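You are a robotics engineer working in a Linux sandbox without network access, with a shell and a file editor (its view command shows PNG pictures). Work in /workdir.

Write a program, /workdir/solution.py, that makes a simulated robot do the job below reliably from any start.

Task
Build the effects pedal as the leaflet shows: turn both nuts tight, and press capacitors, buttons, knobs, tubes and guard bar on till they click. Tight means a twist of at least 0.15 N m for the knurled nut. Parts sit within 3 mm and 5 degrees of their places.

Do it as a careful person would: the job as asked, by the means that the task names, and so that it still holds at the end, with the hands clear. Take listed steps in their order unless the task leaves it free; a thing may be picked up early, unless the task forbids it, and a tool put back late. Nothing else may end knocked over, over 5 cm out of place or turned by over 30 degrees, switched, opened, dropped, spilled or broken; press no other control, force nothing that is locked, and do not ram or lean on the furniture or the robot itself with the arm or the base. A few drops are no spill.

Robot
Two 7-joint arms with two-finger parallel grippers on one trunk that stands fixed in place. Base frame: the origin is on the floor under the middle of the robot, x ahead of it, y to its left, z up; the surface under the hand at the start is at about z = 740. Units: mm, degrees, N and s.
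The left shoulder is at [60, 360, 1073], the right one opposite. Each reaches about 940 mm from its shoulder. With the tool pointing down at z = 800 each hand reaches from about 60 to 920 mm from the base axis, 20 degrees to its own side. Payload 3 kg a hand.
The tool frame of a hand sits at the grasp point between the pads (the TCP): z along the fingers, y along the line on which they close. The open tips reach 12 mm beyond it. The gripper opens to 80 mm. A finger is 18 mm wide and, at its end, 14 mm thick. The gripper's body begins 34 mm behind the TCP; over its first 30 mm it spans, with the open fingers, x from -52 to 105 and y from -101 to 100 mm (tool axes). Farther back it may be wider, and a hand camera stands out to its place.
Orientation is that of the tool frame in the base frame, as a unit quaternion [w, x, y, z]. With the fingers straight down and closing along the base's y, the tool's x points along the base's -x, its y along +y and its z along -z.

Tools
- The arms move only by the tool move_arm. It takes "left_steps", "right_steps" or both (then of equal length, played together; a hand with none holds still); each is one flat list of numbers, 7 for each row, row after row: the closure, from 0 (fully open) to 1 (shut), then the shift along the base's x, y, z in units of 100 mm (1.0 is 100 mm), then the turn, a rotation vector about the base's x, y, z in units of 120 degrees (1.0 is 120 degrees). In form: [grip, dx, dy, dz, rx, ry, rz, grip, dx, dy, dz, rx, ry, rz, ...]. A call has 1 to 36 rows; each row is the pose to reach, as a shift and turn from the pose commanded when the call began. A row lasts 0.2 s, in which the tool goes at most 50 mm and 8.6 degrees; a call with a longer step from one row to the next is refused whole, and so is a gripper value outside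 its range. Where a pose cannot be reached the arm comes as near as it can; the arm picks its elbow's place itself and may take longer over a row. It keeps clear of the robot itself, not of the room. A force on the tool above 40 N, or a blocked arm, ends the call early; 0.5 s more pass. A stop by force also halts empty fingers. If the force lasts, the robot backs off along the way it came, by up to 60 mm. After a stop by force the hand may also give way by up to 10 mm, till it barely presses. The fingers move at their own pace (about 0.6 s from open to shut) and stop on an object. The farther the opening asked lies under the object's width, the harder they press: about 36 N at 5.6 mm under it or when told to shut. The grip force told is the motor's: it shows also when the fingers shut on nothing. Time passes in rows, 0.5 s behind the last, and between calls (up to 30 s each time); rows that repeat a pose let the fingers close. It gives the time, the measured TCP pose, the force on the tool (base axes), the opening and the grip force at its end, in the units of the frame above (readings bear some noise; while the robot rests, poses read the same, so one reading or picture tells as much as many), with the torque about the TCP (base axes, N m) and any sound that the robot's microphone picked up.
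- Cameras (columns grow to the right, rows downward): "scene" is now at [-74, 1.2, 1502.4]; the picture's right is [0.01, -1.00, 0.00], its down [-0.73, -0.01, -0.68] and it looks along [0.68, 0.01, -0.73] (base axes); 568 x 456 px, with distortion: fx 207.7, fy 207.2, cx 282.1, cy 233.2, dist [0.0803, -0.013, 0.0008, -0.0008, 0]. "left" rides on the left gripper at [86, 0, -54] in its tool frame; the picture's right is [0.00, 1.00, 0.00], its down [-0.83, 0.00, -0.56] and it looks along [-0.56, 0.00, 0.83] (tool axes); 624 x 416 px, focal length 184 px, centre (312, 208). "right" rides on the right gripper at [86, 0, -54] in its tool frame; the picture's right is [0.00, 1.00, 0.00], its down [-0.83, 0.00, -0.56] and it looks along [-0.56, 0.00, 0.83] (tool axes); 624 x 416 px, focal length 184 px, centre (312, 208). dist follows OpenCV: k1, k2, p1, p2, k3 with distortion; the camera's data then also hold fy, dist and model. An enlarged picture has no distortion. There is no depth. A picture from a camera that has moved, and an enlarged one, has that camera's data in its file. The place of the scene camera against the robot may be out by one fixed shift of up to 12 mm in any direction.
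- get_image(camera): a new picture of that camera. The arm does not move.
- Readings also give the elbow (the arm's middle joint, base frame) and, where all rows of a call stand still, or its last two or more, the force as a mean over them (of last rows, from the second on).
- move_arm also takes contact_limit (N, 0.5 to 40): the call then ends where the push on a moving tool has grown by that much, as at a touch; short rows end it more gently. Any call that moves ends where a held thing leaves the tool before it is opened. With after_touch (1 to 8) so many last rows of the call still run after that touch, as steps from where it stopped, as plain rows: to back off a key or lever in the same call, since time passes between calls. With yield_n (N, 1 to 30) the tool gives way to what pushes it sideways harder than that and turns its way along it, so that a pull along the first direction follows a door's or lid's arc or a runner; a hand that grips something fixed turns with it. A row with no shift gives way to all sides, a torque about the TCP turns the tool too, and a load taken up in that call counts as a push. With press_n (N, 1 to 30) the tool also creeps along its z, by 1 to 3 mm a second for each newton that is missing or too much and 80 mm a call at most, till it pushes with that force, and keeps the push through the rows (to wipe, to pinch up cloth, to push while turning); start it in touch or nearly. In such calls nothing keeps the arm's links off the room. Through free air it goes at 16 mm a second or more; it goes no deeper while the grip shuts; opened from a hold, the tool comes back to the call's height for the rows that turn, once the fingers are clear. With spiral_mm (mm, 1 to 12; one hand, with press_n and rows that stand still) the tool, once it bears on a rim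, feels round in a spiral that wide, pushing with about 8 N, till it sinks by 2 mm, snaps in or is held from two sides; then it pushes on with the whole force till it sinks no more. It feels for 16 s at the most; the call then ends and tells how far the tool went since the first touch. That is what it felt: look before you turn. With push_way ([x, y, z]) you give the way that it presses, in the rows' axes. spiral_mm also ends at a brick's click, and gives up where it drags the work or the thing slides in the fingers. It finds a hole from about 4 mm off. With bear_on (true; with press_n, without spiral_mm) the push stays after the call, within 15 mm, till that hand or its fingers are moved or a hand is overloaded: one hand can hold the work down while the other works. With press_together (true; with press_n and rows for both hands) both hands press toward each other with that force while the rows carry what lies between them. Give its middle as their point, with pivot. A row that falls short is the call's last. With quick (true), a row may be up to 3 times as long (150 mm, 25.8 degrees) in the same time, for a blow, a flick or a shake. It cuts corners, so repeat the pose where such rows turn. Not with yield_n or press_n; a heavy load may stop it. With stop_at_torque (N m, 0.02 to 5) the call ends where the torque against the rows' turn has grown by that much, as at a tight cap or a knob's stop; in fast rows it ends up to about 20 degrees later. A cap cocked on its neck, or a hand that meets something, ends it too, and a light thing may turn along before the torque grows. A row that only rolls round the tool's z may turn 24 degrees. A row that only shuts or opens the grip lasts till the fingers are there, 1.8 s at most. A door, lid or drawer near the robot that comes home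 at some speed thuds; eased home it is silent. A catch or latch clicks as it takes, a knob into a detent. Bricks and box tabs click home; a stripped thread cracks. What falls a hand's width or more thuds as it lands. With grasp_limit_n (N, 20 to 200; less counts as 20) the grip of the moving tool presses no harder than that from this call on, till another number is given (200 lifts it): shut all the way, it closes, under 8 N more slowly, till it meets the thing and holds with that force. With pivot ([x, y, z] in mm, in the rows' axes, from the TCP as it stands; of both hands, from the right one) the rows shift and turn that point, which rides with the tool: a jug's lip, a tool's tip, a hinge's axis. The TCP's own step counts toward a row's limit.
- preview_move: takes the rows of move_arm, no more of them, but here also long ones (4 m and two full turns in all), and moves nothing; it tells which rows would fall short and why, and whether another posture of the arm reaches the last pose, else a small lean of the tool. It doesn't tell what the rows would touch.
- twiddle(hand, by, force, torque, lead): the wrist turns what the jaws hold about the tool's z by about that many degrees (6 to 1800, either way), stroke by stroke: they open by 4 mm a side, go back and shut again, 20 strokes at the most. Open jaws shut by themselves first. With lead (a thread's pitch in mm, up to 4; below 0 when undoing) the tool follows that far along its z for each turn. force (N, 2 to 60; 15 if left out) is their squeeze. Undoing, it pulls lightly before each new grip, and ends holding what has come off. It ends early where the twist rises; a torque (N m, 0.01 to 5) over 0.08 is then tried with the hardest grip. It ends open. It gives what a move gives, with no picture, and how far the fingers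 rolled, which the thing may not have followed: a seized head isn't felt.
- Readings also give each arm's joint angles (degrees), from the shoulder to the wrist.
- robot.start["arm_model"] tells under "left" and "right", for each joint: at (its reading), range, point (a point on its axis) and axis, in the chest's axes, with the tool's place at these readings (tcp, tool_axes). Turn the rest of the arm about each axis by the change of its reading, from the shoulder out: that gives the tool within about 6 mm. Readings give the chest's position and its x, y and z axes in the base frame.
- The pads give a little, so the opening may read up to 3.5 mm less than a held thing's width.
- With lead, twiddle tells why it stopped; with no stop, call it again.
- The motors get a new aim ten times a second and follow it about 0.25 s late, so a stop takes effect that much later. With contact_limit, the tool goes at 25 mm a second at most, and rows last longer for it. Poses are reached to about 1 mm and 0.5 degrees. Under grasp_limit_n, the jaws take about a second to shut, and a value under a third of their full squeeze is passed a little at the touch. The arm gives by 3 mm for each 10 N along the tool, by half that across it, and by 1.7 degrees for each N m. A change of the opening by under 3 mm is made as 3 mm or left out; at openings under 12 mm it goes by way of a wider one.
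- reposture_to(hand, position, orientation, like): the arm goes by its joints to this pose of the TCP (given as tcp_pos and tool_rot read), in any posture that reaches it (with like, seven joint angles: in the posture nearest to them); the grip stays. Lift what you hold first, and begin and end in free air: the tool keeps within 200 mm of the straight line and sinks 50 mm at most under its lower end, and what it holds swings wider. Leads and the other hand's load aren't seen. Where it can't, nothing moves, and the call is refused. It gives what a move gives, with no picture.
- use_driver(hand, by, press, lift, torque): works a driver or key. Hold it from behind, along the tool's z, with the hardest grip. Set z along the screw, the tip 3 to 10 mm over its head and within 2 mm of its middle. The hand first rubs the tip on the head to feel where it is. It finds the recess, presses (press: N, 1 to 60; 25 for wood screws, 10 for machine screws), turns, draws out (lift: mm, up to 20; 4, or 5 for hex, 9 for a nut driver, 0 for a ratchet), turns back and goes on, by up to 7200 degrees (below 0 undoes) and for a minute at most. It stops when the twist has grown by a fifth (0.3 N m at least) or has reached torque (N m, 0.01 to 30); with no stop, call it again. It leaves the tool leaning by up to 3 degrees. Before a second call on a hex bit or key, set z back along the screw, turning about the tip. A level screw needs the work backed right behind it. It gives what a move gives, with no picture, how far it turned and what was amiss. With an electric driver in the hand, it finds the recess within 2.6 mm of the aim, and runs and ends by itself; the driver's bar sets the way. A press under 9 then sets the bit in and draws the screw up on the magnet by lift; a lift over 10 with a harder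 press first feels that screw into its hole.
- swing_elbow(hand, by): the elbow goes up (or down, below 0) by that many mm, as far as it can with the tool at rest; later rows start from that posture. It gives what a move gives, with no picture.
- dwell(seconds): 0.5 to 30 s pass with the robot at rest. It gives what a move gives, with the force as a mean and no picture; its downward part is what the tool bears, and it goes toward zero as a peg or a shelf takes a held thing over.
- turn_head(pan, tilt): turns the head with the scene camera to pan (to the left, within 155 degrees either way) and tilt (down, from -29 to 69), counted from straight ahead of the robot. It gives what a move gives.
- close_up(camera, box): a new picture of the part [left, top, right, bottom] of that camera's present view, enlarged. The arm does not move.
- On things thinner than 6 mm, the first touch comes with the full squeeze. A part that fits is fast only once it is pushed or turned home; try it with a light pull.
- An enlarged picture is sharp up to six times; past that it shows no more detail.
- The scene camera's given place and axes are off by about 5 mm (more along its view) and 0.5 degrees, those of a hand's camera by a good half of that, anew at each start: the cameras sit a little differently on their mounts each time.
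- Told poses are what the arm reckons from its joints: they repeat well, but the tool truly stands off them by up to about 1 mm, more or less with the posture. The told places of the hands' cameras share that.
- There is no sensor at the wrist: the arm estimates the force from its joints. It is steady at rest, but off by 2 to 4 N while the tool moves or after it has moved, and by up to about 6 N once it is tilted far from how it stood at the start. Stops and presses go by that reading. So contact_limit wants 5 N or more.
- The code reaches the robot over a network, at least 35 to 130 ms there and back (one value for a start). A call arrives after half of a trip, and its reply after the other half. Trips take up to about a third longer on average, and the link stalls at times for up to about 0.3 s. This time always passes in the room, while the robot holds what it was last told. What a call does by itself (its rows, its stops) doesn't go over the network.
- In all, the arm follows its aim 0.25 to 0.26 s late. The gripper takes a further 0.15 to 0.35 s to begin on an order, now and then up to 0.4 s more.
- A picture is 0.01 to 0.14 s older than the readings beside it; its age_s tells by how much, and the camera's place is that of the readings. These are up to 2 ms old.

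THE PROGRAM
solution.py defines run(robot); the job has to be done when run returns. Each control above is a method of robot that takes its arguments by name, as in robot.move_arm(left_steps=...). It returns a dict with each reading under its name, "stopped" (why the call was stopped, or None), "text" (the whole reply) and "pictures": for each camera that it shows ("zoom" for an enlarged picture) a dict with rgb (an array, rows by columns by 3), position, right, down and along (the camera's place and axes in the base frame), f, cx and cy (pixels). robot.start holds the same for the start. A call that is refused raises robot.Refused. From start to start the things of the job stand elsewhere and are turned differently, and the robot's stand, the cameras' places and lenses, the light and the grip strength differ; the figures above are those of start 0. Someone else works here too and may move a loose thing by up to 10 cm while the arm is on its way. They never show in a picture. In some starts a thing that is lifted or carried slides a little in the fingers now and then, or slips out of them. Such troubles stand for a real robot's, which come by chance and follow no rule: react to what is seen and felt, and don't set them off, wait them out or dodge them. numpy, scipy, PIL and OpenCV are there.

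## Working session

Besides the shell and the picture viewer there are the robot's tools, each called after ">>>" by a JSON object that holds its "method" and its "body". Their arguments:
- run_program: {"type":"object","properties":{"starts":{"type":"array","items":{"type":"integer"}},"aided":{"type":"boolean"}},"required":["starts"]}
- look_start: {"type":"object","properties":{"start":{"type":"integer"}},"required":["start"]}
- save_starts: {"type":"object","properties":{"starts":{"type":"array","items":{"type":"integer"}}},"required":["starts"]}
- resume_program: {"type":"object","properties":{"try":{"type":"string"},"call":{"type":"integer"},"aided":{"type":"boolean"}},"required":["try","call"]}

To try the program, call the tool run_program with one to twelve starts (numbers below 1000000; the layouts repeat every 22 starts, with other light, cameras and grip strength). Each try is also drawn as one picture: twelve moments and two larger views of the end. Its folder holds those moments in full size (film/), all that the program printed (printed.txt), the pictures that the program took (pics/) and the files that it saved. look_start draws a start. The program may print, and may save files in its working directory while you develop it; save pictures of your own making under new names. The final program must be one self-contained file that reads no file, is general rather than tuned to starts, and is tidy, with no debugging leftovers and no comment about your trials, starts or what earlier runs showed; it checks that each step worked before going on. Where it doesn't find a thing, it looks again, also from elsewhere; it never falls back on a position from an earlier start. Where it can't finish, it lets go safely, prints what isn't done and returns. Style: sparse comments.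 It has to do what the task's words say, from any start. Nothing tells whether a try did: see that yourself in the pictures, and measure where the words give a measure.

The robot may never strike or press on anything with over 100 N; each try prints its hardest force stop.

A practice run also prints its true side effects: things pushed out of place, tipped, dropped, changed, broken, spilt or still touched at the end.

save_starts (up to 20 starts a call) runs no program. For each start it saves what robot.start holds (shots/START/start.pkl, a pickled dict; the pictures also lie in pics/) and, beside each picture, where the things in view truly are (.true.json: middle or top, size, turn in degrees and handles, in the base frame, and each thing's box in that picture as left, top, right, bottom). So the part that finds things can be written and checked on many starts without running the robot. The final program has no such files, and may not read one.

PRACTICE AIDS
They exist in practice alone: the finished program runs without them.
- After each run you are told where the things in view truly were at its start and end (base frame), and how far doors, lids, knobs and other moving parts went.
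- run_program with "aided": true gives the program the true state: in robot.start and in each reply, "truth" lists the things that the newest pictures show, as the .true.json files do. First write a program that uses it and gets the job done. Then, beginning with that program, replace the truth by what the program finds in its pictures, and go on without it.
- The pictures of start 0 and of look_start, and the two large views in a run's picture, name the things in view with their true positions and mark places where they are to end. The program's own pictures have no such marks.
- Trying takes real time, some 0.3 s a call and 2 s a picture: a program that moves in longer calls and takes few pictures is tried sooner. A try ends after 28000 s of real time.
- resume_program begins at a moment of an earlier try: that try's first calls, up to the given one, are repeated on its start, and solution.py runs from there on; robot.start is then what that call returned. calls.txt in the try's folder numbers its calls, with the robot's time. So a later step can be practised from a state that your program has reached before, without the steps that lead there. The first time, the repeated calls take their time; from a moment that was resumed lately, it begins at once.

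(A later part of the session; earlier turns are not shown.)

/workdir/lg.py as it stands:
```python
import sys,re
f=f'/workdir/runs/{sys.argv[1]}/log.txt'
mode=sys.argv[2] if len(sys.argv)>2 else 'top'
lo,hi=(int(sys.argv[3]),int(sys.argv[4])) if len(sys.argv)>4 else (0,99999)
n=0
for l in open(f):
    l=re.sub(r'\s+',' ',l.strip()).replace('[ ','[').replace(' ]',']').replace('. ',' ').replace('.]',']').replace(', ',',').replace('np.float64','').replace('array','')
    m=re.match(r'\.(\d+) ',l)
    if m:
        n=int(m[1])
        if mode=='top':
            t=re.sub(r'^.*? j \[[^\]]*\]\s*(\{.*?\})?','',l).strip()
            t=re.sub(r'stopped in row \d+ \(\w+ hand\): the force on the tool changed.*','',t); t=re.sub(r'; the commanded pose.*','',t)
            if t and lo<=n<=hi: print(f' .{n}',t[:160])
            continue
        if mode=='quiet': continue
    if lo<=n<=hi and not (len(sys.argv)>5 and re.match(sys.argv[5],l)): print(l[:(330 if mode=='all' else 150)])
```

```bash
cd /workdir/dev; cat p1.py | head -50; cd ..; python lg.py 018_start7 quiet 0 9999 'member|pedal|stock' | grep -B4 -A5 "met something" | cut -c1-170;  python lg.py 018_start0 quiet 0 9999 'stock' | grep -B14 -A5 "NOT DONE nut" | cut -c1-170
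```

```text
from lib import *
NAME={'circuit board':BOARD,'transformer':TRANSFORMER,'pedal cover':COVER,'blue capacitor':CAPACITOR,'knurled nut':NUT,'foot button':BUTTON,'cream knob':CREAM_KNOB,'yellow knob':YELLOW_KNOB,'teal knob':TEAL_KNOB,'amplifier tube':TUBE,'guard bar':STAND,'pedal base':BASE}
class R0:
    def __init__(s,n): s.start=pickle.load(open(f'/workdir/shots/{n}/start.pkl','rb'))
def world(s,rng):
    B=true_base(s); bench=Bench(B); bench.mat=Pose(B+vec(-20,0,0)); bench.half=vec(169,348.5); bench.bare=bench.inside(bench.cells)>4
    for t in true_things(s):
        if t['name'] not in NAME: continue
        k=NAME[t['name']]; c=np.array(t['centre']); R=turn(Z,t['yaw']+90)
        if k is STAND: bench.things+=[Thing(STAND,Pose(c-34*Z)),Thing(BAR,Pose(c+9*Z))]; continue
        if k in(BASE,BOARD,COVER): c=c-t['size'][2]/2*Z
        elif k.round and t['tilt']>60: R=turn(Z,t['yaw'])@turn(Y,90)
        elif t['tilt']>15: R=R@turn(R.T@Y,-t['tilt'])
        bench.things.append(Thing(k,Pose(c,R)))
    H=lambda so,p: Thing(Kind('holder',[so],None,None,[],0,25,[]),Pose(B+vec(*p,0)))
    bench.things+=[H(Post(14,(0,12)),p) for p in((-128,-277),(-64,-277))]+[H(Box((-18,18),(-4,4),(0,9)),p) for p in((-103,194),(-103,295))]+[Thing(LEAFLET,Pose(B+vec(200,0,-9)))]
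    return bench,B
if __name__=='__main__':
  for s in map(int,sys.argv[1:]):
    t0=time.time(); job=Job(R0(s)); job.bench,B=world(s,None); bench=job.bench; job.base=bench.of(BASE)[0]; out=[]
    for kind in dict.fromkeys(q.kind for q in job.seats):
        for th in job.loose(kind):
            pl=job.planner(kind); r=pl.pick(th,th.pose); txt=''
            if not r or r.cost>14:
                f=fetching(bench,job.arms,th); p=f and putting(bench,f.arm,f.grasp,th,lambda q:pl.pick(th,q))
                txt=f'F{f.arm.name[0]}{f.cost:.0f}' if f else 'NOFETCH'
                if p: th.pose=p.pose; r=pl.pick(th,th.pose)
            free=[q for q in job.seats if q.kind is kind and not q.thing]
            if r:
                se=pl.taking(job.rig.other(r.arm)) if pl.lying(th.pose) else pl.seating(r.arm,r.grasp)
                seat=min(free,key=lambda q:norm(job.place(q).p-se.pose.p)); txt+=f'{r.arm.name[0]}{"H" if se.arm is not r.arm else ""}{r.cost:.0f}'; ln=angle(se.tool.axis,-Z); txt+=f'^{ln:.0f}' if ln>3 else ''
            else: seat=free[0]; txt+='FAIL'
            th.pose=job.place(seat); seat.thing=th; th.fixed=True; out.append(kind.name[:3]+':'+txt)
    print(s,B[:2].astype(int),'%.0fs'%(time.time()-t0),*out,flush=True)
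marks 1
PLAN transformer [592.9 -155 761] ('right',5.0,40) t 102.4
see transformer [24] 0.98 [593.9 -155.7 761.1] [1 -0.7 0 -0.2 -0.4 -0.6] tilt 0.12 TRUE d [-0.9 -0.3 -0.1] tilt 0 yaw 175.0
pick transformer right short 3.43 [-0.8 -0.4 -3.4 -0.3 -0 0.1]
TROUBLE the fingers met something beside the transformer
see transformer [25] 0.83 [592.9 -155.1 761] [-1 0.6 -0.1 0.2 0.4 0.7] tilt 0.47 TRUE d [0.1 -0.9 0] tilt 0 yaw 175.0
marks 1
PLAN transformer [592.9 -155.1 761] ('right',5.2,40) t 117.0
see transformer [26] 1.0 [592.3 -156 761] [-0.6 -0.9 0.1 -0.6 -0.6 -0.1] tilt 0.53 TRUE d [0.7 0 -0] tilt 0 yaw 175.0
pick transformer right short -0.44 [0.9 -0.1 0.4 -0.1 -0 0]
--
marks 1.0
PLAN cream knob [441.6 -184.4 749.7] ('right',4.7,(24.0)) t 1016.6
see cream knob [105] 1.05 [441.9 -184.9 750.1] [0.3 -0.5 0.4 -0 -0 0.3] tilt 90.15 TRUE d [0.1 -0.1 -1.1] tilt 90 yaw 79.0
pick cream knob right short 6.97 [-0.3 -0.6 -7 0 0.3 0.4]
TROUBLE the fingers met something beside the cream knob
see cream knob [106] 0.88 [441.6 -184.4 749.8] [-0.3 0.5 -0.3 -0 -0.1 0.2] tilt 89.79 TRUE d [0.4 -0.6 -0.8] tilt 90 yaw 79.0
marks 1.0
PLAN cream knob [441.6 -184.4 749.8] ('left',7.0,(24.0)) t 1029.1
see cream knob [107] 1.06 [441.7 -185 749.6] [0.1 -0.6 -0.2 -0 -0.1 0.1] tilt 90.28 TRUE d [0.3 0 -0.6] tilt 90 yaw 79.0
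pick cream knob left short 0.45 [-0 -0.5 -0.5 -0 0.1 -0.2]
nut stroke 259.76 21.8 [0.1 2.7 0.9] [-1.8 3.5 0.2]
nut stroke 260.3 21.8 [-0.8 -1.1 1.3] [-0.4 0.8 0.5]
nut stroke 259.56 21.8 [-0.1 -0.5 1.1] [-3.2 -1.2 0.3]
nut stroke 259.45 21.8 [-0.3 -0.3 1.5] [-4.2 -0.6 1.9]
nut stroke 259.7 21.8 [-0.4 0.4 1] [-4.7 -2.4 1.7]
nut stroke 259.66 21.8 [-0.1 0.3 1.5] [-3.9 -1.6 3.3]
nut stroke 259.52 21.8 [0.4 1.9 0.8] [-3.4 3.2 0]
nut stroke 232.03 21.5 [0.3 0.6 1.3] [-0.6 2.4 0.2]
nut above [-0.4 -0.4 1.4] 34.8
nut above [0 0.7 1] 36.5
nut above [0.2 0.4 0.9] 33.9
nut above [-1.2 0.4 1.2] 36.5
pedal [74] 0.77 0.94 [-0.4 -0.1 -0.4 -0.1 0.1 0.5] z 0.17
member nut 0.93 1.0 [-0.2 0.2 1.1 0.2 -0.4 -0]
NOT DONE nut TRUE d [-0.3 0 -0.1] tilt 0 yaw 160.0 t 992.9
pedal [75] 0.68 0.78 [-0.1 -0.6 0 -0 -0.1 -0.1] z 0.18
nut above [-0.3 1.2 2.6] 36.8
pedal [76] 0.73 0.85 [-0.4 0.2 0 -0 0 -0.1] z 0.19
member nut 0.82 1.0 [0 0.1 0.1 -0.8 0.3 -0]
DONE nut TRUE d [0.1 0.2 -0] tilt 0 yaw 160.0 t 1044.7
```

```bash
cd /workdir; wc -l src/*.py; cat src/00* src/05_dev.py src/10_geometry.py 2>/dev/null
```

```text
    31 src/05_dev.py
   167 src/10_geometry.py
   257 src/20_edges.py
   235 src/30_arms.py
   191 src/35_parts.py
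   357 src/40_sight.py
   315 src/50_plans.py
   118 src/60_moves.py
   253 src/65_watch.py
   472 src/70_job.py
  2396 total
import time, pickle, numpy as np
DEV = dict(log=None, n=0, pics=[], tag='', t0=time.time(), truth=None, t=0)
def log(*a):
    if DEV['log'] is None: DEV['log'] = open('log.txt', 'w') if DEV.get('live') else __import__('sys').stdout
    with np.printoptions(precision=1, suppress=True, linewidth=200):
        print(*[round(float(x), 2) if isinstance(x, (float, np.floating)) else x for x in a], file=DEV['log'], flush=True)
def note_call(tool, args, r):
    DEV['n'] += 1
    if r.get('truth'): DEV['truth'] = r['truth']
    DEV['t'] = r.get('t', DEV['t'])
    if tool == 'close_up': return
    h = args.get('hand') or ('left' if 'left_steps' in args else 'right')
    extra = [l[:170] for l in r['text'].split('\n') if not l.startswith(('left_', 'right_', 'chest', 'head', 't:', 'stops so far')) and 'joints allow' not in l]
    opt = {k: v for k, v in args.items() if not k.endswith('steps') and k not in ('hand', 'position', 'orientation', 'like')}
    log(f"  .{DEV['n']} {tool[:4]} {h[0]}", r.get(h + '_tcp_pos'), 'F', r.get(h + '_contact_force'), 'w', r.get(h + '_width'), 'j', [int(v) for v in r.get(h + '_joint angles', [])], opt or '', *extra)
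def note_picture(p, arm):
    p.id = len(DEV['pics'])
    DEV['pics'].append(dict(n=DEV['n'], tag=DEV['tag'], hand=arm.name, tool=(p.tool.p, p.tool.R), cam=(p.mount.pose.p, p.mount.pose.R), cast=p.mount.cast,
        arms=[((a.pose.p, a.pose.R), a.width) for a in arm.rig.arms], truth=DEV['truth'],
        loads=[a.load and (a.load.kind.name, a.in_hand.p.copy(), a.in_hand.R.copy()) for a in arm.rig.arms],
        things=[(t.kind.name, t.pose.p, t.pose.R, t.fixed) for t in DEV['job'].bench.things if t.kind.edges], level=DEV['job'].bench.level))
    DEV['tag'] = ''
    pickle.dump(DEV['pics'], open('index.pkl', 'wb'))
def true_of(name, near):
    ts = [t for t in DEV['truth'] or [] if name.split()[-1] in t['name'] and (name.split()[0] in t['name'])]
    if not ts: return ''
    t = min(ts, key=lambda t: np.linalg.norm(np.array(t['centre']) - near))
    return f"TRUE d {(np.array(t['centre']) - near).round(1)} tilt {t['tilt']} yaw {t['yaw']}"
def dump_bench(job):
    b = job.bench
    pickle.dump(dict(middle=b.middle, mat=(b.mat.p, b.mat.R), half=b.half, bare=np.packbits(b.bare), things=[(t.kind.name, t.pose.p, t.pose.R, t.kind.solids[0].__dict__ if t.kind.name == 'holder' else None) for t in b.things]), open('bench.pkl', 'wb'))
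from collections import Counter
from copy import copy
from functools import cache, cached_property

import cv2
import numpy as np
from scipy.spatial.transform import Rotation

X, Y, Z = np.eye(3)


def vec(*v):
    return np.array(v, float)


def norm(v):
    return float(np.linalg.norm(v))


def unit(v):
    return v / (np.linalg.norm(v, axis=-1, keepdims=True) + 1e-12)


def grid(*axes):
    return np.stack(np.meshgrid(*axes, indexing="ij"), -1).reshape(-1, len(axes)).astype(float)


def ramp(v, lo, hi):
    return np.clip((v - lo) / (hi - lo), 0, 1)


def spin(rotvec):
    return cv2.Rodrigues(np.radians(np.asarray(rotvec, float)))[0]


def turn(axis, degrees):
    return spin(unit(axis) * degrees)


def rotvec(R):
    return Rotation.from_matrix(R).as_rotvec(degrees=True)


def angle(a, b):
    return float(np.degrees(np.arccos(np.clip(unit(a) @ unit(b), -1, 1))))


def swing(a, b):
    """The smallest rotation that takes direction a to direction b."""
    axis = np.cross(a, b)
    if norm(axis) < 1e-9:
        axis = np.cross(a, X if abs(a[0]) < 0.9 * norm(a) else Y)
    return turn(axis, angle(a, b))


def heading(degrees):
    return vec(np.cos(np.radians(degrees)), np.sin(np.radians(degrees)), 0)


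def bearing(v):
    return float(np.degrees(np.arctan2(v[1], v[0])))


def wrap(degrees, period=360):
    return (degrees + period / 2) % period - period / 2


class Pose:
    def __init__(self, p=(0, 0, 0), R=None):
        self.p = np.array(p, float)
        self.R = np.eye(3) if R is None else np.array(R, float)

    def __matmul__(self, other):
        if isinstance(other, Pose):
            return Pose(self.p + self.R @ other.p, self.R @ other.R)
        return np.asarray(other, float) @ self.R.T + self.p

    @property
    def inv(self):
        return Pose(-self.R.T @ self.p, self.R.T)

    @property
    def axis(self):
        return self.R[:, 2]

    def shifted(self, d):
        return Pose(self.p + d, self.R)

    def nudged(self, d):
        return Pose(self.p + d[:3], spin(d[3:6]) @ self.R)

    def toward(self, other, share):
        return self.nudged(share * self.gap(other))

    def gap(self, other):
        return np.r_[other.p - self.p, rotvec(other.R @ self.R.T)]


class Box:
    def __init__(self, x, y, z):
        self.lo, self.hi = np.sort(np.array([x, y, z], float)).T

    @cached_property
    def points(self):
        P = grid(*(np.linspace(a, b, int((b - a) / 12) + 2) for a, b in zip(self.lo, self.hi)))
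        return P[self.distance(P) > -0.01]

    def span(self, eye, rays, inset):
        rays = np.where(abs(rays) < 1e-9, 1e-9, rays)
        a, b = (self.lo + inset - eye) / rays, (self.hi - inset - eye) / rays
        return np.minimum(a, b).max(-1), np.maximum(a, b).min(-1)

    def distance(self, P):
        d = np.maximum(self.lo - P, P - self.hi)
        return np.linalg.norm(np.maximum(d, 0), axis=-1) + np.minimum(d.max(-1), 0)


class Post:
    """An upright cylinder."""

    def __init__(self, r, z, at=(0, 0)):
        self.r, self.z, self.at = r, z, np.array(at, float)

    @cached_property
    def points(self):
        levels = np.linspace(*self.z, int((self.z[1] - self.z[0]) / 12) + 2)
        return vec(*[vec(*self.at, z) + self.r * heading(a) for z in levels for a in range(0, 360, 45)])

    def span(self, eye, rays, inset):
        e, d = eye[:2] - self.at, rays[..., :2]
        a, b = (d * d).sum(-1) + 1e-12, d @ e
        disc = b * b - a * (e @ e - (self.r - inset) ** 2)
        root = np.sqrt(np.maximum(disc, 0))
        dz = np.where(abs(rays[..., 2]) < 1e-9, 1e-9, rays[..., 2])
        lo, hi = (self.z[0] + inset - eye[2]) / dz, (self.z[1] - inset - eye[2]) / dz
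        near = np.maximum((-b - root) / a, np.minimum(lo, hi))
        far = np.minimum((-b + root) / a, np.maximum(lo, hi))
        return near, np.where(disc > 0, far, -np.inf)

    def distance(self, P):
        radial = np.linalg.norm(P[..., :2] - self.at, axis=-1) - self.r
        axial = np.maximum(self.z[0] - P[..., 2], P[..., 2] - self.z[1])
        outside = np.hypot(np.maximum(radial, 0), np.maximum(axial, 0))
        return outside + np.minimum(np.maximum(radial, axial), 0)


class Placed:
    def __init__(self, solid, pose):
        self.solid, self.pose = solid, pose

    @property
    def points(self):
        return self.pose @ self.solid.points

    def span(self, eye, rays, inset):
        return self.solid.span(self.pose.inv @ eye, rays @ self.pose.R, inset)

    def distance(self, P):
        return self.solid.distance(self.pose.inv @ P)


def hidden(P, eye, solids, inset):
    out = np.zeros(P.shape[:-1], bool)
    for solid in solids:
        near, far = solid.span(eye, P - eye, inset)
        out |= (near < far) & (near < 1) & (far > 0)
    return out
```

```bash
cd /workdir; cat src/20_edges.py src/30_arms.py
```

```text
# ---------------------------------------------------------------- pictures and edge models

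# How the colour inside an edge differs from that outside it; ANY takes every contrast.
ANY, LIGHT, DARK = vec(0, 0, 0), unit(vec(1, 1, 1)), unit(vec(-1, -1, -1))
RED, GREEN, BLUE = unit(vec(2, -1, -1)), unit(vec(-1, 1.6, -0.6)), unit(vec(-1, 0, 1))
YELLOW, TEAL = unit(vec(1, 1, -2)), unit(vec(-2, 1, 1))


class Picture:
    def __init__(self, data, mount, tool, blinds):
        self.rgb = np.asarray(data["rgb"], np.float32)
        self.height, self.width = self.rgb.shape[:2]
        self.f, self.centre = float(data["f"]), vec(data["cx"], data["cy"]) - 0.5
        self.mount, self.tool, self.blinds = mount, tool, blinds
        self.soft = cv2.GaussianBlur(self.rgb, (0, 0), 0.8)

    @property
    def camera(self):
        return self.tool @ self.mount.pose

    def project(self, P):
        v = self.camera.inv @ P
        return self.centre + self.f * v[..., :2] / np.maximum(v[..., 2:], 1.0)

    def shows(self, P, border=3):
        uv, eye = self.project(P), self.camera.p
        ok = (uv > border).all(-1) & (uv < vec(self.width, self.height) - 1 - border).all(-1)
        for pose, solids in self.blinds:
            ok &= ~hidden(pose.inv @ P, pose.inv @ eye, solids, -0.7)
        return ok

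    def sample(self, uv, image=None):
        image = self.soft if image is None else image
        flat = np.asarray(uv, np.float32).reshape(-1, 2)
        grid = np.concatenate([flat, np.zeros((-len(flat) % 256 + 256, 2), np.float32)]).reshape(-1, 256, 2)
        out = cv2.remap(image, grid, None, cv2.INTER_LINEAR, borderMode=cv2.BORDER_REPLICATE)
        return out.reshape(-1, *image.shape[2:])[:len(flat)].reshape(uv.shape[:-1] + image.shape[2:])

    def colour(self, P):
        return self.sample(self.project(P))

    def light(self, P):
        return np.log(self.colour(P).mean(-1) + 4)

    @cached_property
    def tints(self):
        """Red and blue against green, and brightness against the surroundings, as logarithms."""
        logs = np.log(self.soft + 4)
        grey = cv2.resize(self.soft.mean(2), None, fx=0.25, fy=0.25, interpolation=cv2.INTER_AREA)
        around = cv2.resize(cv2.medianBlur(grey.astype(np.uint8), 31), (self.width, self.height))
        return np.dstack([logs[..., 0] - logs[..., 1], logs[..., 2] - logs[..., 1],
                          np.log((self.soft.mean(2) + 4) / (around + np.float32(4)))])

    def tint(self, P):
        return self.sample(self.project(P), self.tints) - self.mount.cast

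    def scale(self, p):
        """Pixels for each mm at p."""
        return self.f / max((self.camera.inv @ p)[2], 20.0)


class Mount:
    """Where a camera sits on its hand, and the tint in which it shows the mat."""

    def __init__(self, pose):
        self.pose, self.cast = pose, np.zeros(3)


def edge(P, along, outward, tone):
    return np.stack(np.broadcast_arrays(P, along, outward, tone), 1)


def moved(edges, pose):
    return np.concatenate([(pose @ edges[:, 0])[:, None], edges[:, 1:3] @ pose.R.T, edges[:, 3:]], 1)


def line(a, b, outward, tone, step=2.5):
    a, b = np.asarray(a, float), np.asarray(b, float)
    n = max(2, int(norm(b - a) / step))
    return edge(a + np.outer((np.arange(n) + 0.5) / n, b - a), unit(b - a), outward, tone)


def rim(r, z, tone, at=(0, 0), n=24):
    t = (np.arange(n) + 0.5) * 2 * np.pi / n
    out = np.stack([np.cos(t), np.sin(t), 0 * t], 1)
    return edge(vec(*at, z) + r * out, np.cross(Z, out), out, tone)


def arc(r, z, eye, outward, tone):
    """The part of a rim that faces the eye."""
    e = rim(r, z, tone, n=32)
    e = e[e[:, 2] @ unit(eye * vec(1, 1, 0)) > 0.25]
    e[:, 2] = outward
    return e


def frame(x, y, z, tone, step=2.5, skip=1.0):
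    sides = [line((v, y[0] + skip, z), (v, y[1] - skip, z), s * X, tone, step) for v, s in zip(x, (-1, 1))]
    sides += [line((x[0] + skip, v, z), (x[1] - skip, v, z), s * Y, tone, step) for v, s in zip(y, (-1, 1))]
    return np.concatenate(sides)


def limbs(post, eye, tone, step=1.5):
    """The two straight edges of a cylinder's silhouette."""
    d = eye[:2] - post.at
    if norm(d) < 1.2 * post.r:
        return np.zeros((0, 4, 3))
    half = np.degrees(np.arccos(post.r / norm(d)))
    sides = [heading(bearing(d) + s * half) for s in (-1, 1)]
    return np.concatenate([line(vec(*post.at, post.z[0]) + post.r * n, vec(*post.at, post.z[1]) + post.r * n,
                                n, tone, step) for n in sides])


def post_outline(post, eye, tone, n=32):
    parts = [limbs(post, eye, tone)]
    for z, sign in zip(post.z, (-1, 1)):
        e = rim(post.r, z, tone, post.at, n)
        e = e[(((eye - e[:, 0]) * e[:, 2]).sum(1) > 0) != (sign * (eye[2] - z) > 0)]
        e[:, 2] += sign * Z
        parts.append(e)
    return np.concatenate(parts)


def box_outline(box, eye, tone, step=2.5, inner=None):
    parts, ends = [], (box.lo, box.hi)
    for k in range(3):
        i, j = (k + 1) % 3, (k + 2) % 3
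        for si in (0, 1):
            for sj in (0, 1):
                a, b, out = box.lo.copy(), box.hi.copy(), np.zeros(3)
                a[i] = b[i] = ends[si][i]
                a[j] = b[j] = ends[sj][j]
                a[k], b[k], out[i], out[j] = a[k] + 1, b[k] - 1, 2 * si - 1, 2 * sj - 1
                facing = int(out[i] * (eye[i] - a[i]) > 0) + int(out[j] * (eye[j] - a[j]) > 0)
                if facing == 1 or (facing == 2 and inner is not None):
                    parts.append(line(a, b, out, tone if facing == 1 else inner, step))
    return np.concatenate(parts)


class Model:
    """A part: solids that take up room, and the edges that it shows to an eye."""

    def __init__(self, solids, edges, glass=False):
        self.solids, self.edges = solids, edges
        self.opaque = [] if glass else solids


class Trace:
    """The visible edges of a model at a pose in one picture."""

    def __init__(self, picture, model, pose):
        eye = pose.inv @ picture.camera.p
        e = np.concatenate(model.edges(eye))
        e = e[~hidden(e[:, 0], eye, model.opaque, 0.35)]
        self.expected = len(e)
        e = e[picture.shows(pose @ e[:, 0])]
        self.picture, self.P, self.tone = picture, e[:, 0], e[:, 3]
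        self.uv = picture.project(pose @ self.P)
        self.along = unit(picture.project(pose @ (self.P + 0.1 * e[:, 1])) - self.uv)
        normal = self.along[:, ::-1] * vec(1, -1)
        outward = picture.project(pose @ (self.P + 0.1 * e[:, 2])) - self.uv
        self.normal = normal * np.where((normal * outward).sum(1) < 0, -1, 1)[:, None]

    def contrast(self, reach):
        """The wanted contrast, and the plain one, at each pixel along each edge's normal."""
        s = np.arange(-reach - 3, reach + 4)
        uv = self.uv[:, None] + s[:, None] * self.normal[:, None]
        v = sum(self.picture.sample(uv + k * self.along[:, None]) for k in (-1.5, 0, 1.5)) / 3
        step = v[:, 2:-4] - v[:, 4:-2]
        ratio = step / ((v[:, :-6] + v[:, 6:]) / 2 + 14)
        free = ~self.tone.any(1)
        wanted = np.where(free[:, None], np.linalg.norm(ratio, axis=2), (ratio * self.tone[:, None]).sum(2))
        return wanted, np.linalg.norm(step, axis=2)

    def match(self, reach, least=0.04):
        wanted, plain = self.contrast(reach + 2)
        s, rows = np.arange(-reach - 2, reach + 3), np.arange(len(wanted))
        merit = np.sqrt(np.maximum(wanted, 0)) * np.exp(-0.35 * (s / reach) ** 2)
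        peak = (wanted[:, 2:-2] >= wanted[:, 1:-3]) & (wanted[:, 2:-2] >= wanted[:, 3:-1])
        k = 2 + np.argmax(merit[:, 2:-2] * peak, 1)
        self.weight = np.clip(wanted[rows, k] / least - 1, 0, 1) * peak[rows, k - 2]
        k = k + np.argmax([plain[rows, k + d] for d in (-1, 0, 1)], 0) - 1
        a, b, c = (plain[rows, k + d] for d in (-1, 0, 1))
        offset = s[k] + np.clip(0.5 * (a - c) / np.minimum(a - 2 * b + c, -1e-6), -0.7, 0.7)
        self.found = self.uv + offset[:, None] * self.normal
        return self

    def misses(self, pose):
        return ((self.picture.project(pose @ self.P) - self.found) * self.normal).sum(1)


def solve(misses, weight, spread, start, width):
    """Robust least squares; spread is how far each unknown may stray from zero."""
    x = np.array(start, float)
    r = misses(x)
    J = np.stack([(misses(x + 0.01 * d) - r) / 0.01 for d in np.eye(len(x))], 1)
    step, prior = np.zeros(len(x)), 1 / np.asarray(spread, float) ** 2
    for k in range(8):
        w = weight / (1 + ((r + J @ step) / (width * max(1, 3 - k / 2))) ** 2) ** 2 / 4
        step = -np.linalg.solve(J.T @ (J * w[:, None]) + np.diag(prior), J.T @ (w * r) + prior * x)
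    return x + step


class Fit:
    """A model's pose, drawn onto the edges in some pictures. Quality is the share of edges found."""

    def __init__(self, model, pose, pictures, spread, reaches=(3, 1.5, 0.8, 0.5), held=False):
        def placed(x, picture):
            return picture.tool @ pose.nudged(x) if held else pose.nudged(x)

        def misses(x):
            return np.concatenate([t.misses(placed(x, t.picture)) for t in traces])

        x, self.quality, self.seen = np.zeros(6), 0.0, 0.0
        for reach in reaches:
            traces = [Trace(p, model, placed(x, p)) for p in pictures]
            expected = max(t.expected for t in traces)
            traces = [t for t in traces if len(t.P) > 3]
            if not traces:
                break
            pixels = [max(2, round(reach * t.picture.scale(placed(x, t.picture).p))) for t in traces]
            weight = np.concatenate([t.match(n).weight for t, n in zip(traces, pixels)])
            x = solve(misses, weight, spread, x, max(1.0, np.mean(pixels) / 3))
            slack = np.concatenate([[max(1.5, 0.3 * n / reach)] * len(t.P) for t, n in zip(traces, pixels)])
            self.quality = float(np.mean(weight / (1 + (misses(x) / slack) ** 4)))
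            self.seen = len(weight) / expected
        self.pose = pose.nudged(x)


def level_shifts(radius, step):
    steps = step * np.arange(-int(radius / step), int(radius / step) + 1)
    shifts = grid(steps, steps, [0])
    return shifts[np.linalg.norm(shifts, axis=1) <= radius + 0.1]


def sweep(model, poses, pictures, shifts, step):
    """The poses, each under the shift at which its edges show most clearly; the clearest first."""
    found = []
    for pose in poses:
        total, count, least = np.zeros(len(shifts)), 0, 1
        for picture in pictures:
            trace = Trace(picture, model, pose)
            stride = 1 + trace.expected // 120
            keep = slice(None, None, stride)
            P, tone = pose @ trace.P[keep], trace.tone[keep]
            count, least = count + len(P), max(least, 0.6 * trace.expected / stride)
            if len(P):
                uv = picture.project(P + shifts[:, None])
                across = max(1.2, 0.7 * step * picture.scale(pose.p)) * trace.normal[keep]
                inside, outside = picture.sample(uv - across), picture.sample(uv + across)
                ratio = (inside - outside) / ((inside + outside) / 2 + 14)
                wanted = np.where(tone.any(1), (ratio * tone).sum(2), 0.7 * np.linalg.norm(ratio, axis=2))
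                total += np.tanh(np.maximum(wanted, -0.03) / 0.25).sum(1)
        found.append((total.max() / max(count, least), pose.shifted(shifts[total.argmax()])))
    return [pose for _, pose in sorted(found, key=lambda f: -f[0])]


# ---------------------------------------------------------------- the arms

DOWN = np.diag([-1.0, 1.0, -1.0])
TIP, PAD, FINGER = 12.1, 8.75, 14.1
EYE = vec(85.7, 0, -53.8)


class Trouble(Exception):
    """Something went otherwise than planned."""


class Lost(Trouble):
    """Things are no longer where they were seen."""


class Stuck(Exception):
    """The job can't be finished."""


def downward(yaw):
    return turn(Z, yaw) @ DOWN


def hand_solids(width):
    steps = ((0, FINGER, -6.4, TIP), (8, 20, -15, -6.4), (9, 26, -34, -15))
    fingers = [Box((-PAD, PAD), (s * (width / 2 + a), s * (width / 2 + b)), (lo, hi))
               for s in (-1, 1) for a, b, lo, hi in steps]
    return fingers + [Box((-12, 12), (-101, 101), (-50, -34)), Box((-20, 20), (-101, 101), (-110, -50))]


def wrist_solids():
    return [Box((-52, 0), (-18, 18), (-90, -42)), Box((70, 106), (-13, 13), (-88, -44)), Post(48, (-135, -110)),
            Post(88, (-260, -135))]


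@cache
def finger_points(width):
    levels = ((TIP, 4.5, 0, FINGER), (10.8, 7.4, 0, FINGER), (7.5, PAD, 0, FINGER), (3, PAD, 0, FINGER),
              (-2, PAD, 0, FINGER), (-7, PAD, 0, 15), (-14, 10, 12, 20), (-22, 11, 10, 26), (-29, 11, 10, 26))
    return vec(*[(u * x, s * (width / 2 + y), z) for z, x, a, b in levels for s in (-1, 1)
                 for u in (-1, -0.35, 0.35, 1) for y in np.linspace(a, b, 4)])


def body_points():
    levels = ((11, -34, 88), (14, -46, 100), (16, -56, 101), (18, -66, 101), (20, -78, 101), (22, -89, 101), (23, -100, 101))
    P = [(s * x, y, z) for x, z, end in levels for s in (-1, 1) for y in np.linspace(-end, end, 19)]
    P += [(0, y, -34) for y in np.linspace(-88, 88, 19)] + [(0, s * end, z) for _, z, end in levels for s in (-1, 1)]
    P += list(grid((-28, -40, -52), (-18, -6, 6, 18), (-42, -58, -74, -90)))
    P += [(x, y, z) for x, z in ((88, -44), (79, -51), (70, -58), (97, -58), (84, -66), (106, -72), (60, -72), (48, -77), (36, -82))
          for y in (-13, 0, 13)]
    P += [r * heading(a) + z * Z for r, z in ((48, -110), (88, -135), (60, -200)) for a in range(0, 360, 15)]
    return vec(*P)


BODY = body_points()


class Arm:
    def __init__(self, rig, name):
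        self.rig, self.robot, self.name = rig, rig.robot, name
        self.side = 1 if name == "left" else -1
        start = self.robot.start
        chest = Pose(start["chest position"], np.array(start["chest axes"]).T)
        self.shoulder = chest @ start["arm_model"][name]["point"][0]
        self.lens = start["pictures"][name]
        axes = Rotation.from_matrix(vec(*(self.lens[key] for key in ("right", "down", "along"))).T)
        self.mount = Mount(self.pose.inv @ Pose(self.lens["position"], axes.as_matrix()))
        self.opening, self.squeeze, self.parked = 80.0, 200, False
        self.load = self.grasp = self.in_hand = self.origin = None
        self.failures = []

    def reading(self, key):
        return self.rig.state[f"{self.name}_{key}"]

    @property
    def pose(self):
        w, x, y, z = self.reading("tool_rot")
        return Pose(self.reading("tcp_pos"), Rotation.from_quat([x, y, z, w]).as_matrix())

    @property
    def width(self):
        return float(self.reading("width"))

    @property
    def force(self):
        return np.array(self.reading("contact_force"), float)

    def azimuth(self, p):
        return bearing(p - self.shoulder)

    def wrist(self, pose):
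        """The tool's lean, its yaw, and how far that yaw is from the middle of the last joint's range."""
        lean = swing(-Z, pose.axis)
        middle = self.azimuth(pose.p - 207 * pose.axis) - 45 * self.side
        off = wrap(bearing(-(lean.T @ pose.R)[:, 0]) - middle)
        return rotvec(lean), middle + off, off

    def slack(self, pose):
        """How much further the arm could stretch, in mm."""
        d = pose.p - 207 * pose.axis - self.shoulder
        along = d @ pose.axis
        return 719 - np.hypot(along, norm(d - along * pose.axis) - 88)

    def strain(self, pose):
        """How awkward the pose is for the arm; infinite if it is out of reach."""
        if pose.axis[2] > -0.5 or not 4 < (slack := self.slack(pose)) < 500:
            return np.inf
        twist, across = abs(self.wrist(pose)[2]), -self.side * pose.p[1]
        if twist > 150 or across > 320:
            return np.inf
        return float(3 * ramp(slack, 35, 0) + 3 * ramp(slack, 450, 500) + twist / 150 + 3 * ramp(twist, 120, 150)
                     + 6 * ramp(across, 60, 320) + 3 * (1 + pose.axis[2]))

    def dread(self, pose):
        """A cost for each time that the arm has failed at much the same pose."""
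        return 5 * sum(norm(gap[:3]) < 15 and norm(gap[3:]) < 14 for gap in map(pose.gap, self.failures))

    def between(self, a, b, shares):
        (lean0, yaw0, _), (lean1, yaw1, _) = self.wrist(a), self.wrist(b)
        return [Pose(a.p + s * (b.p - a.p), spin(lean0 + s * (lean1 - lean0)) @ downward(yaw0 + s * (yaw1 - yaw0)))
                for s in shares]

    def leg(self, a, b, step):
        (lean0, yaw0, _), (lean1, yaw1, _) = self.wrist(a), self.wrist(b)
        n = max(norm(b.p - a.p) / step, (norm(lean1 - lean0) + 1.1 * abs(yaw1 - yaw0)) / 8)
        pace = np.ones(int(np.ceil(n + 1e-6)))
        if n > 2 and step > 10:
            pace = np.r_[0.5, pace[1:], 0.5]
        return self.between(a, b, np.cumsum(pace) / pace.sum())

    def rows(self, poses):
        start = self.pose
        return [float(v) for pose in poses for v in (1 - self.opening / 80, *(start.gap(pose) / np.repeat([100, 120], 3)))]

    def play(self, poses, **options):
        self.parked = False
        reply = self.rig.call("move_arm", **{self.name + "_steps": self.rows(poses)}, **options)
        for arm in self.rig.arms:
            if arm.load and (arm.width < 0.7 * arm.grasp.least or arm is self and "left the tool" in reply["text"]):
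                name, arm.load = arm.load.kind.name, None
                raise Lost(f"the {name} slipped out of the {arm.name} hand")
        return reply

    def path(self, goals, step):
        stops = [self.pose, *goals]
        return [pose for a, b in zip(stops, goals) for pose in self.leg(a, b, step)]

    def move(self, *goals, step=45, **options):
        """Goes through the goals; tells whether it got to the last one unstopped."""
        path = self.path(goals, step)
        while path:
            n = 1
            while n < min(35, len(path)) and norm(self.pose.gap(path[n])[3:]) < 160:
                n += 1
            rows, path = path[:n], path[n:]
            reply = self.play(rows + rows[-1:], **options)
            miss = self.pose.gap(rows[-1])
            if reply["stopped"] or norm(miss[:3]) > 4 or norm(miss[3:]) > 1.5:
                return False
        return True

    def settle(self, goal):
        """Goes to a nearby goal, and works off what the joints' friction leaves of the way."""
        self.move(goal, step=20)
        for _ in range(2):
            miss = self.pose.gap(goal)
            if 0.3 < max(norm(miss[:2]), norm(miss[3:])) and norm(miss) < 5:
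                self.play([goal] * 2)

    @property
    def twisted(self):
        return abs(self.reading("joint angles")[2]) > 70

    def untwist(self):
        """Brings the elbow back up over the line from the shoulder to the hand."""
        like = [-self.side * self.azimuth(self.pose.p), 5, 0, 130, 0, 50, 0]
        try:
            self.rig.call("reposture_to", hand=self.name, position=list(self.reading("tcp_pos")),
                          orientation=list(self.reading("tool_rot")), like=like)
        except Trouble as refusal:
            log('refused', refusal)  #DEV
            self.rig.call("swing_elbow", hand=self.name, by=150)

    def roll(self, p, off):
        """Turns the tool, upright at a point, to a place in the last joint's range; gives how far it turned."""
        _, yaw, before = self.wrist(self.pose)
        self.move(Pose(p, downward(yaw - before + off)))
        return self.wrist(self.pose)[2] - before

    def push(self, force, rows=4, **options):
        return self.play([self.pose] * rows, press_n=force, push_way=[0, 0, -1], **options)

    def grip(self, opening, squeeze=200):
        self.opening = float(np.clip(opening, 0, 80))
        options = {"grasp_limit_n": squeeze} if squeeze != self.squeeze else {}
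        self.squeeze = squeeze
        self.play([self.pose] * 3, **options)
        return self.width

    def look(self, points, margin=0.0):
        """An enlarged picture that takes in the points."""
        height, width = self.lens["rgb"].shape[:2]
        v = (self.pose @ self.mount.pose).inv @ np.reshape(points, (-1, 3))
        depth = np.maximum(v[:, 2:], 30)
        uv = vec(self.lens["cx"], self.lens["cy"]) + self.lens["f"] * v[:, :2] / depth
        pad = self.lens["f"] * margin / depth * np.linalg.norm(v, axis=1, keepdims=True) / depth
        lo, hi, full = (uv - pad).min(0), (uv + pad).max(0), vec(width, height)
        size = full * np.clip(((hi - lo) / full).max(), 1 / 6, 1)
        corner = np.clip((lo + hi - size) / 2, 0, full - size)
        reply = self.rig.call("close_up", camera=self.name, box=[int(round(v)) for v in (*corner, *(corner + size))])
        blinds = [(arm.pose, hand_solids(arm.width)) for arm in self.rig.arms]
        picture = Picture(reply["pictures"]["zoom"], self.mount, self.pose, blinds)
        note_picture(picture, self)  #DEV
        return picture


class Rig:
    def __init__(self, robot):
        self.robot, self.state, self.heard = robot, dict(robot.start), ""
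        self.arms = self.left, self.right = Arm(self, "left"), Arm(self, "right")

    def other(self, arm):
        return self.right if arm is self.left else self.left

    def call(self, tool, **arguments):
        try:
            reply = getattr(self.robot, tool)(**arguments)
        except self.robot.Refused as refusal:
            raise Trouble(f"{tool} was refused: {refusal}") from refusal
        self.state.update(reply)
        self.heard += reply["text"]
        note_call(tool, arguments, reply)  #DEV
        return reply
```

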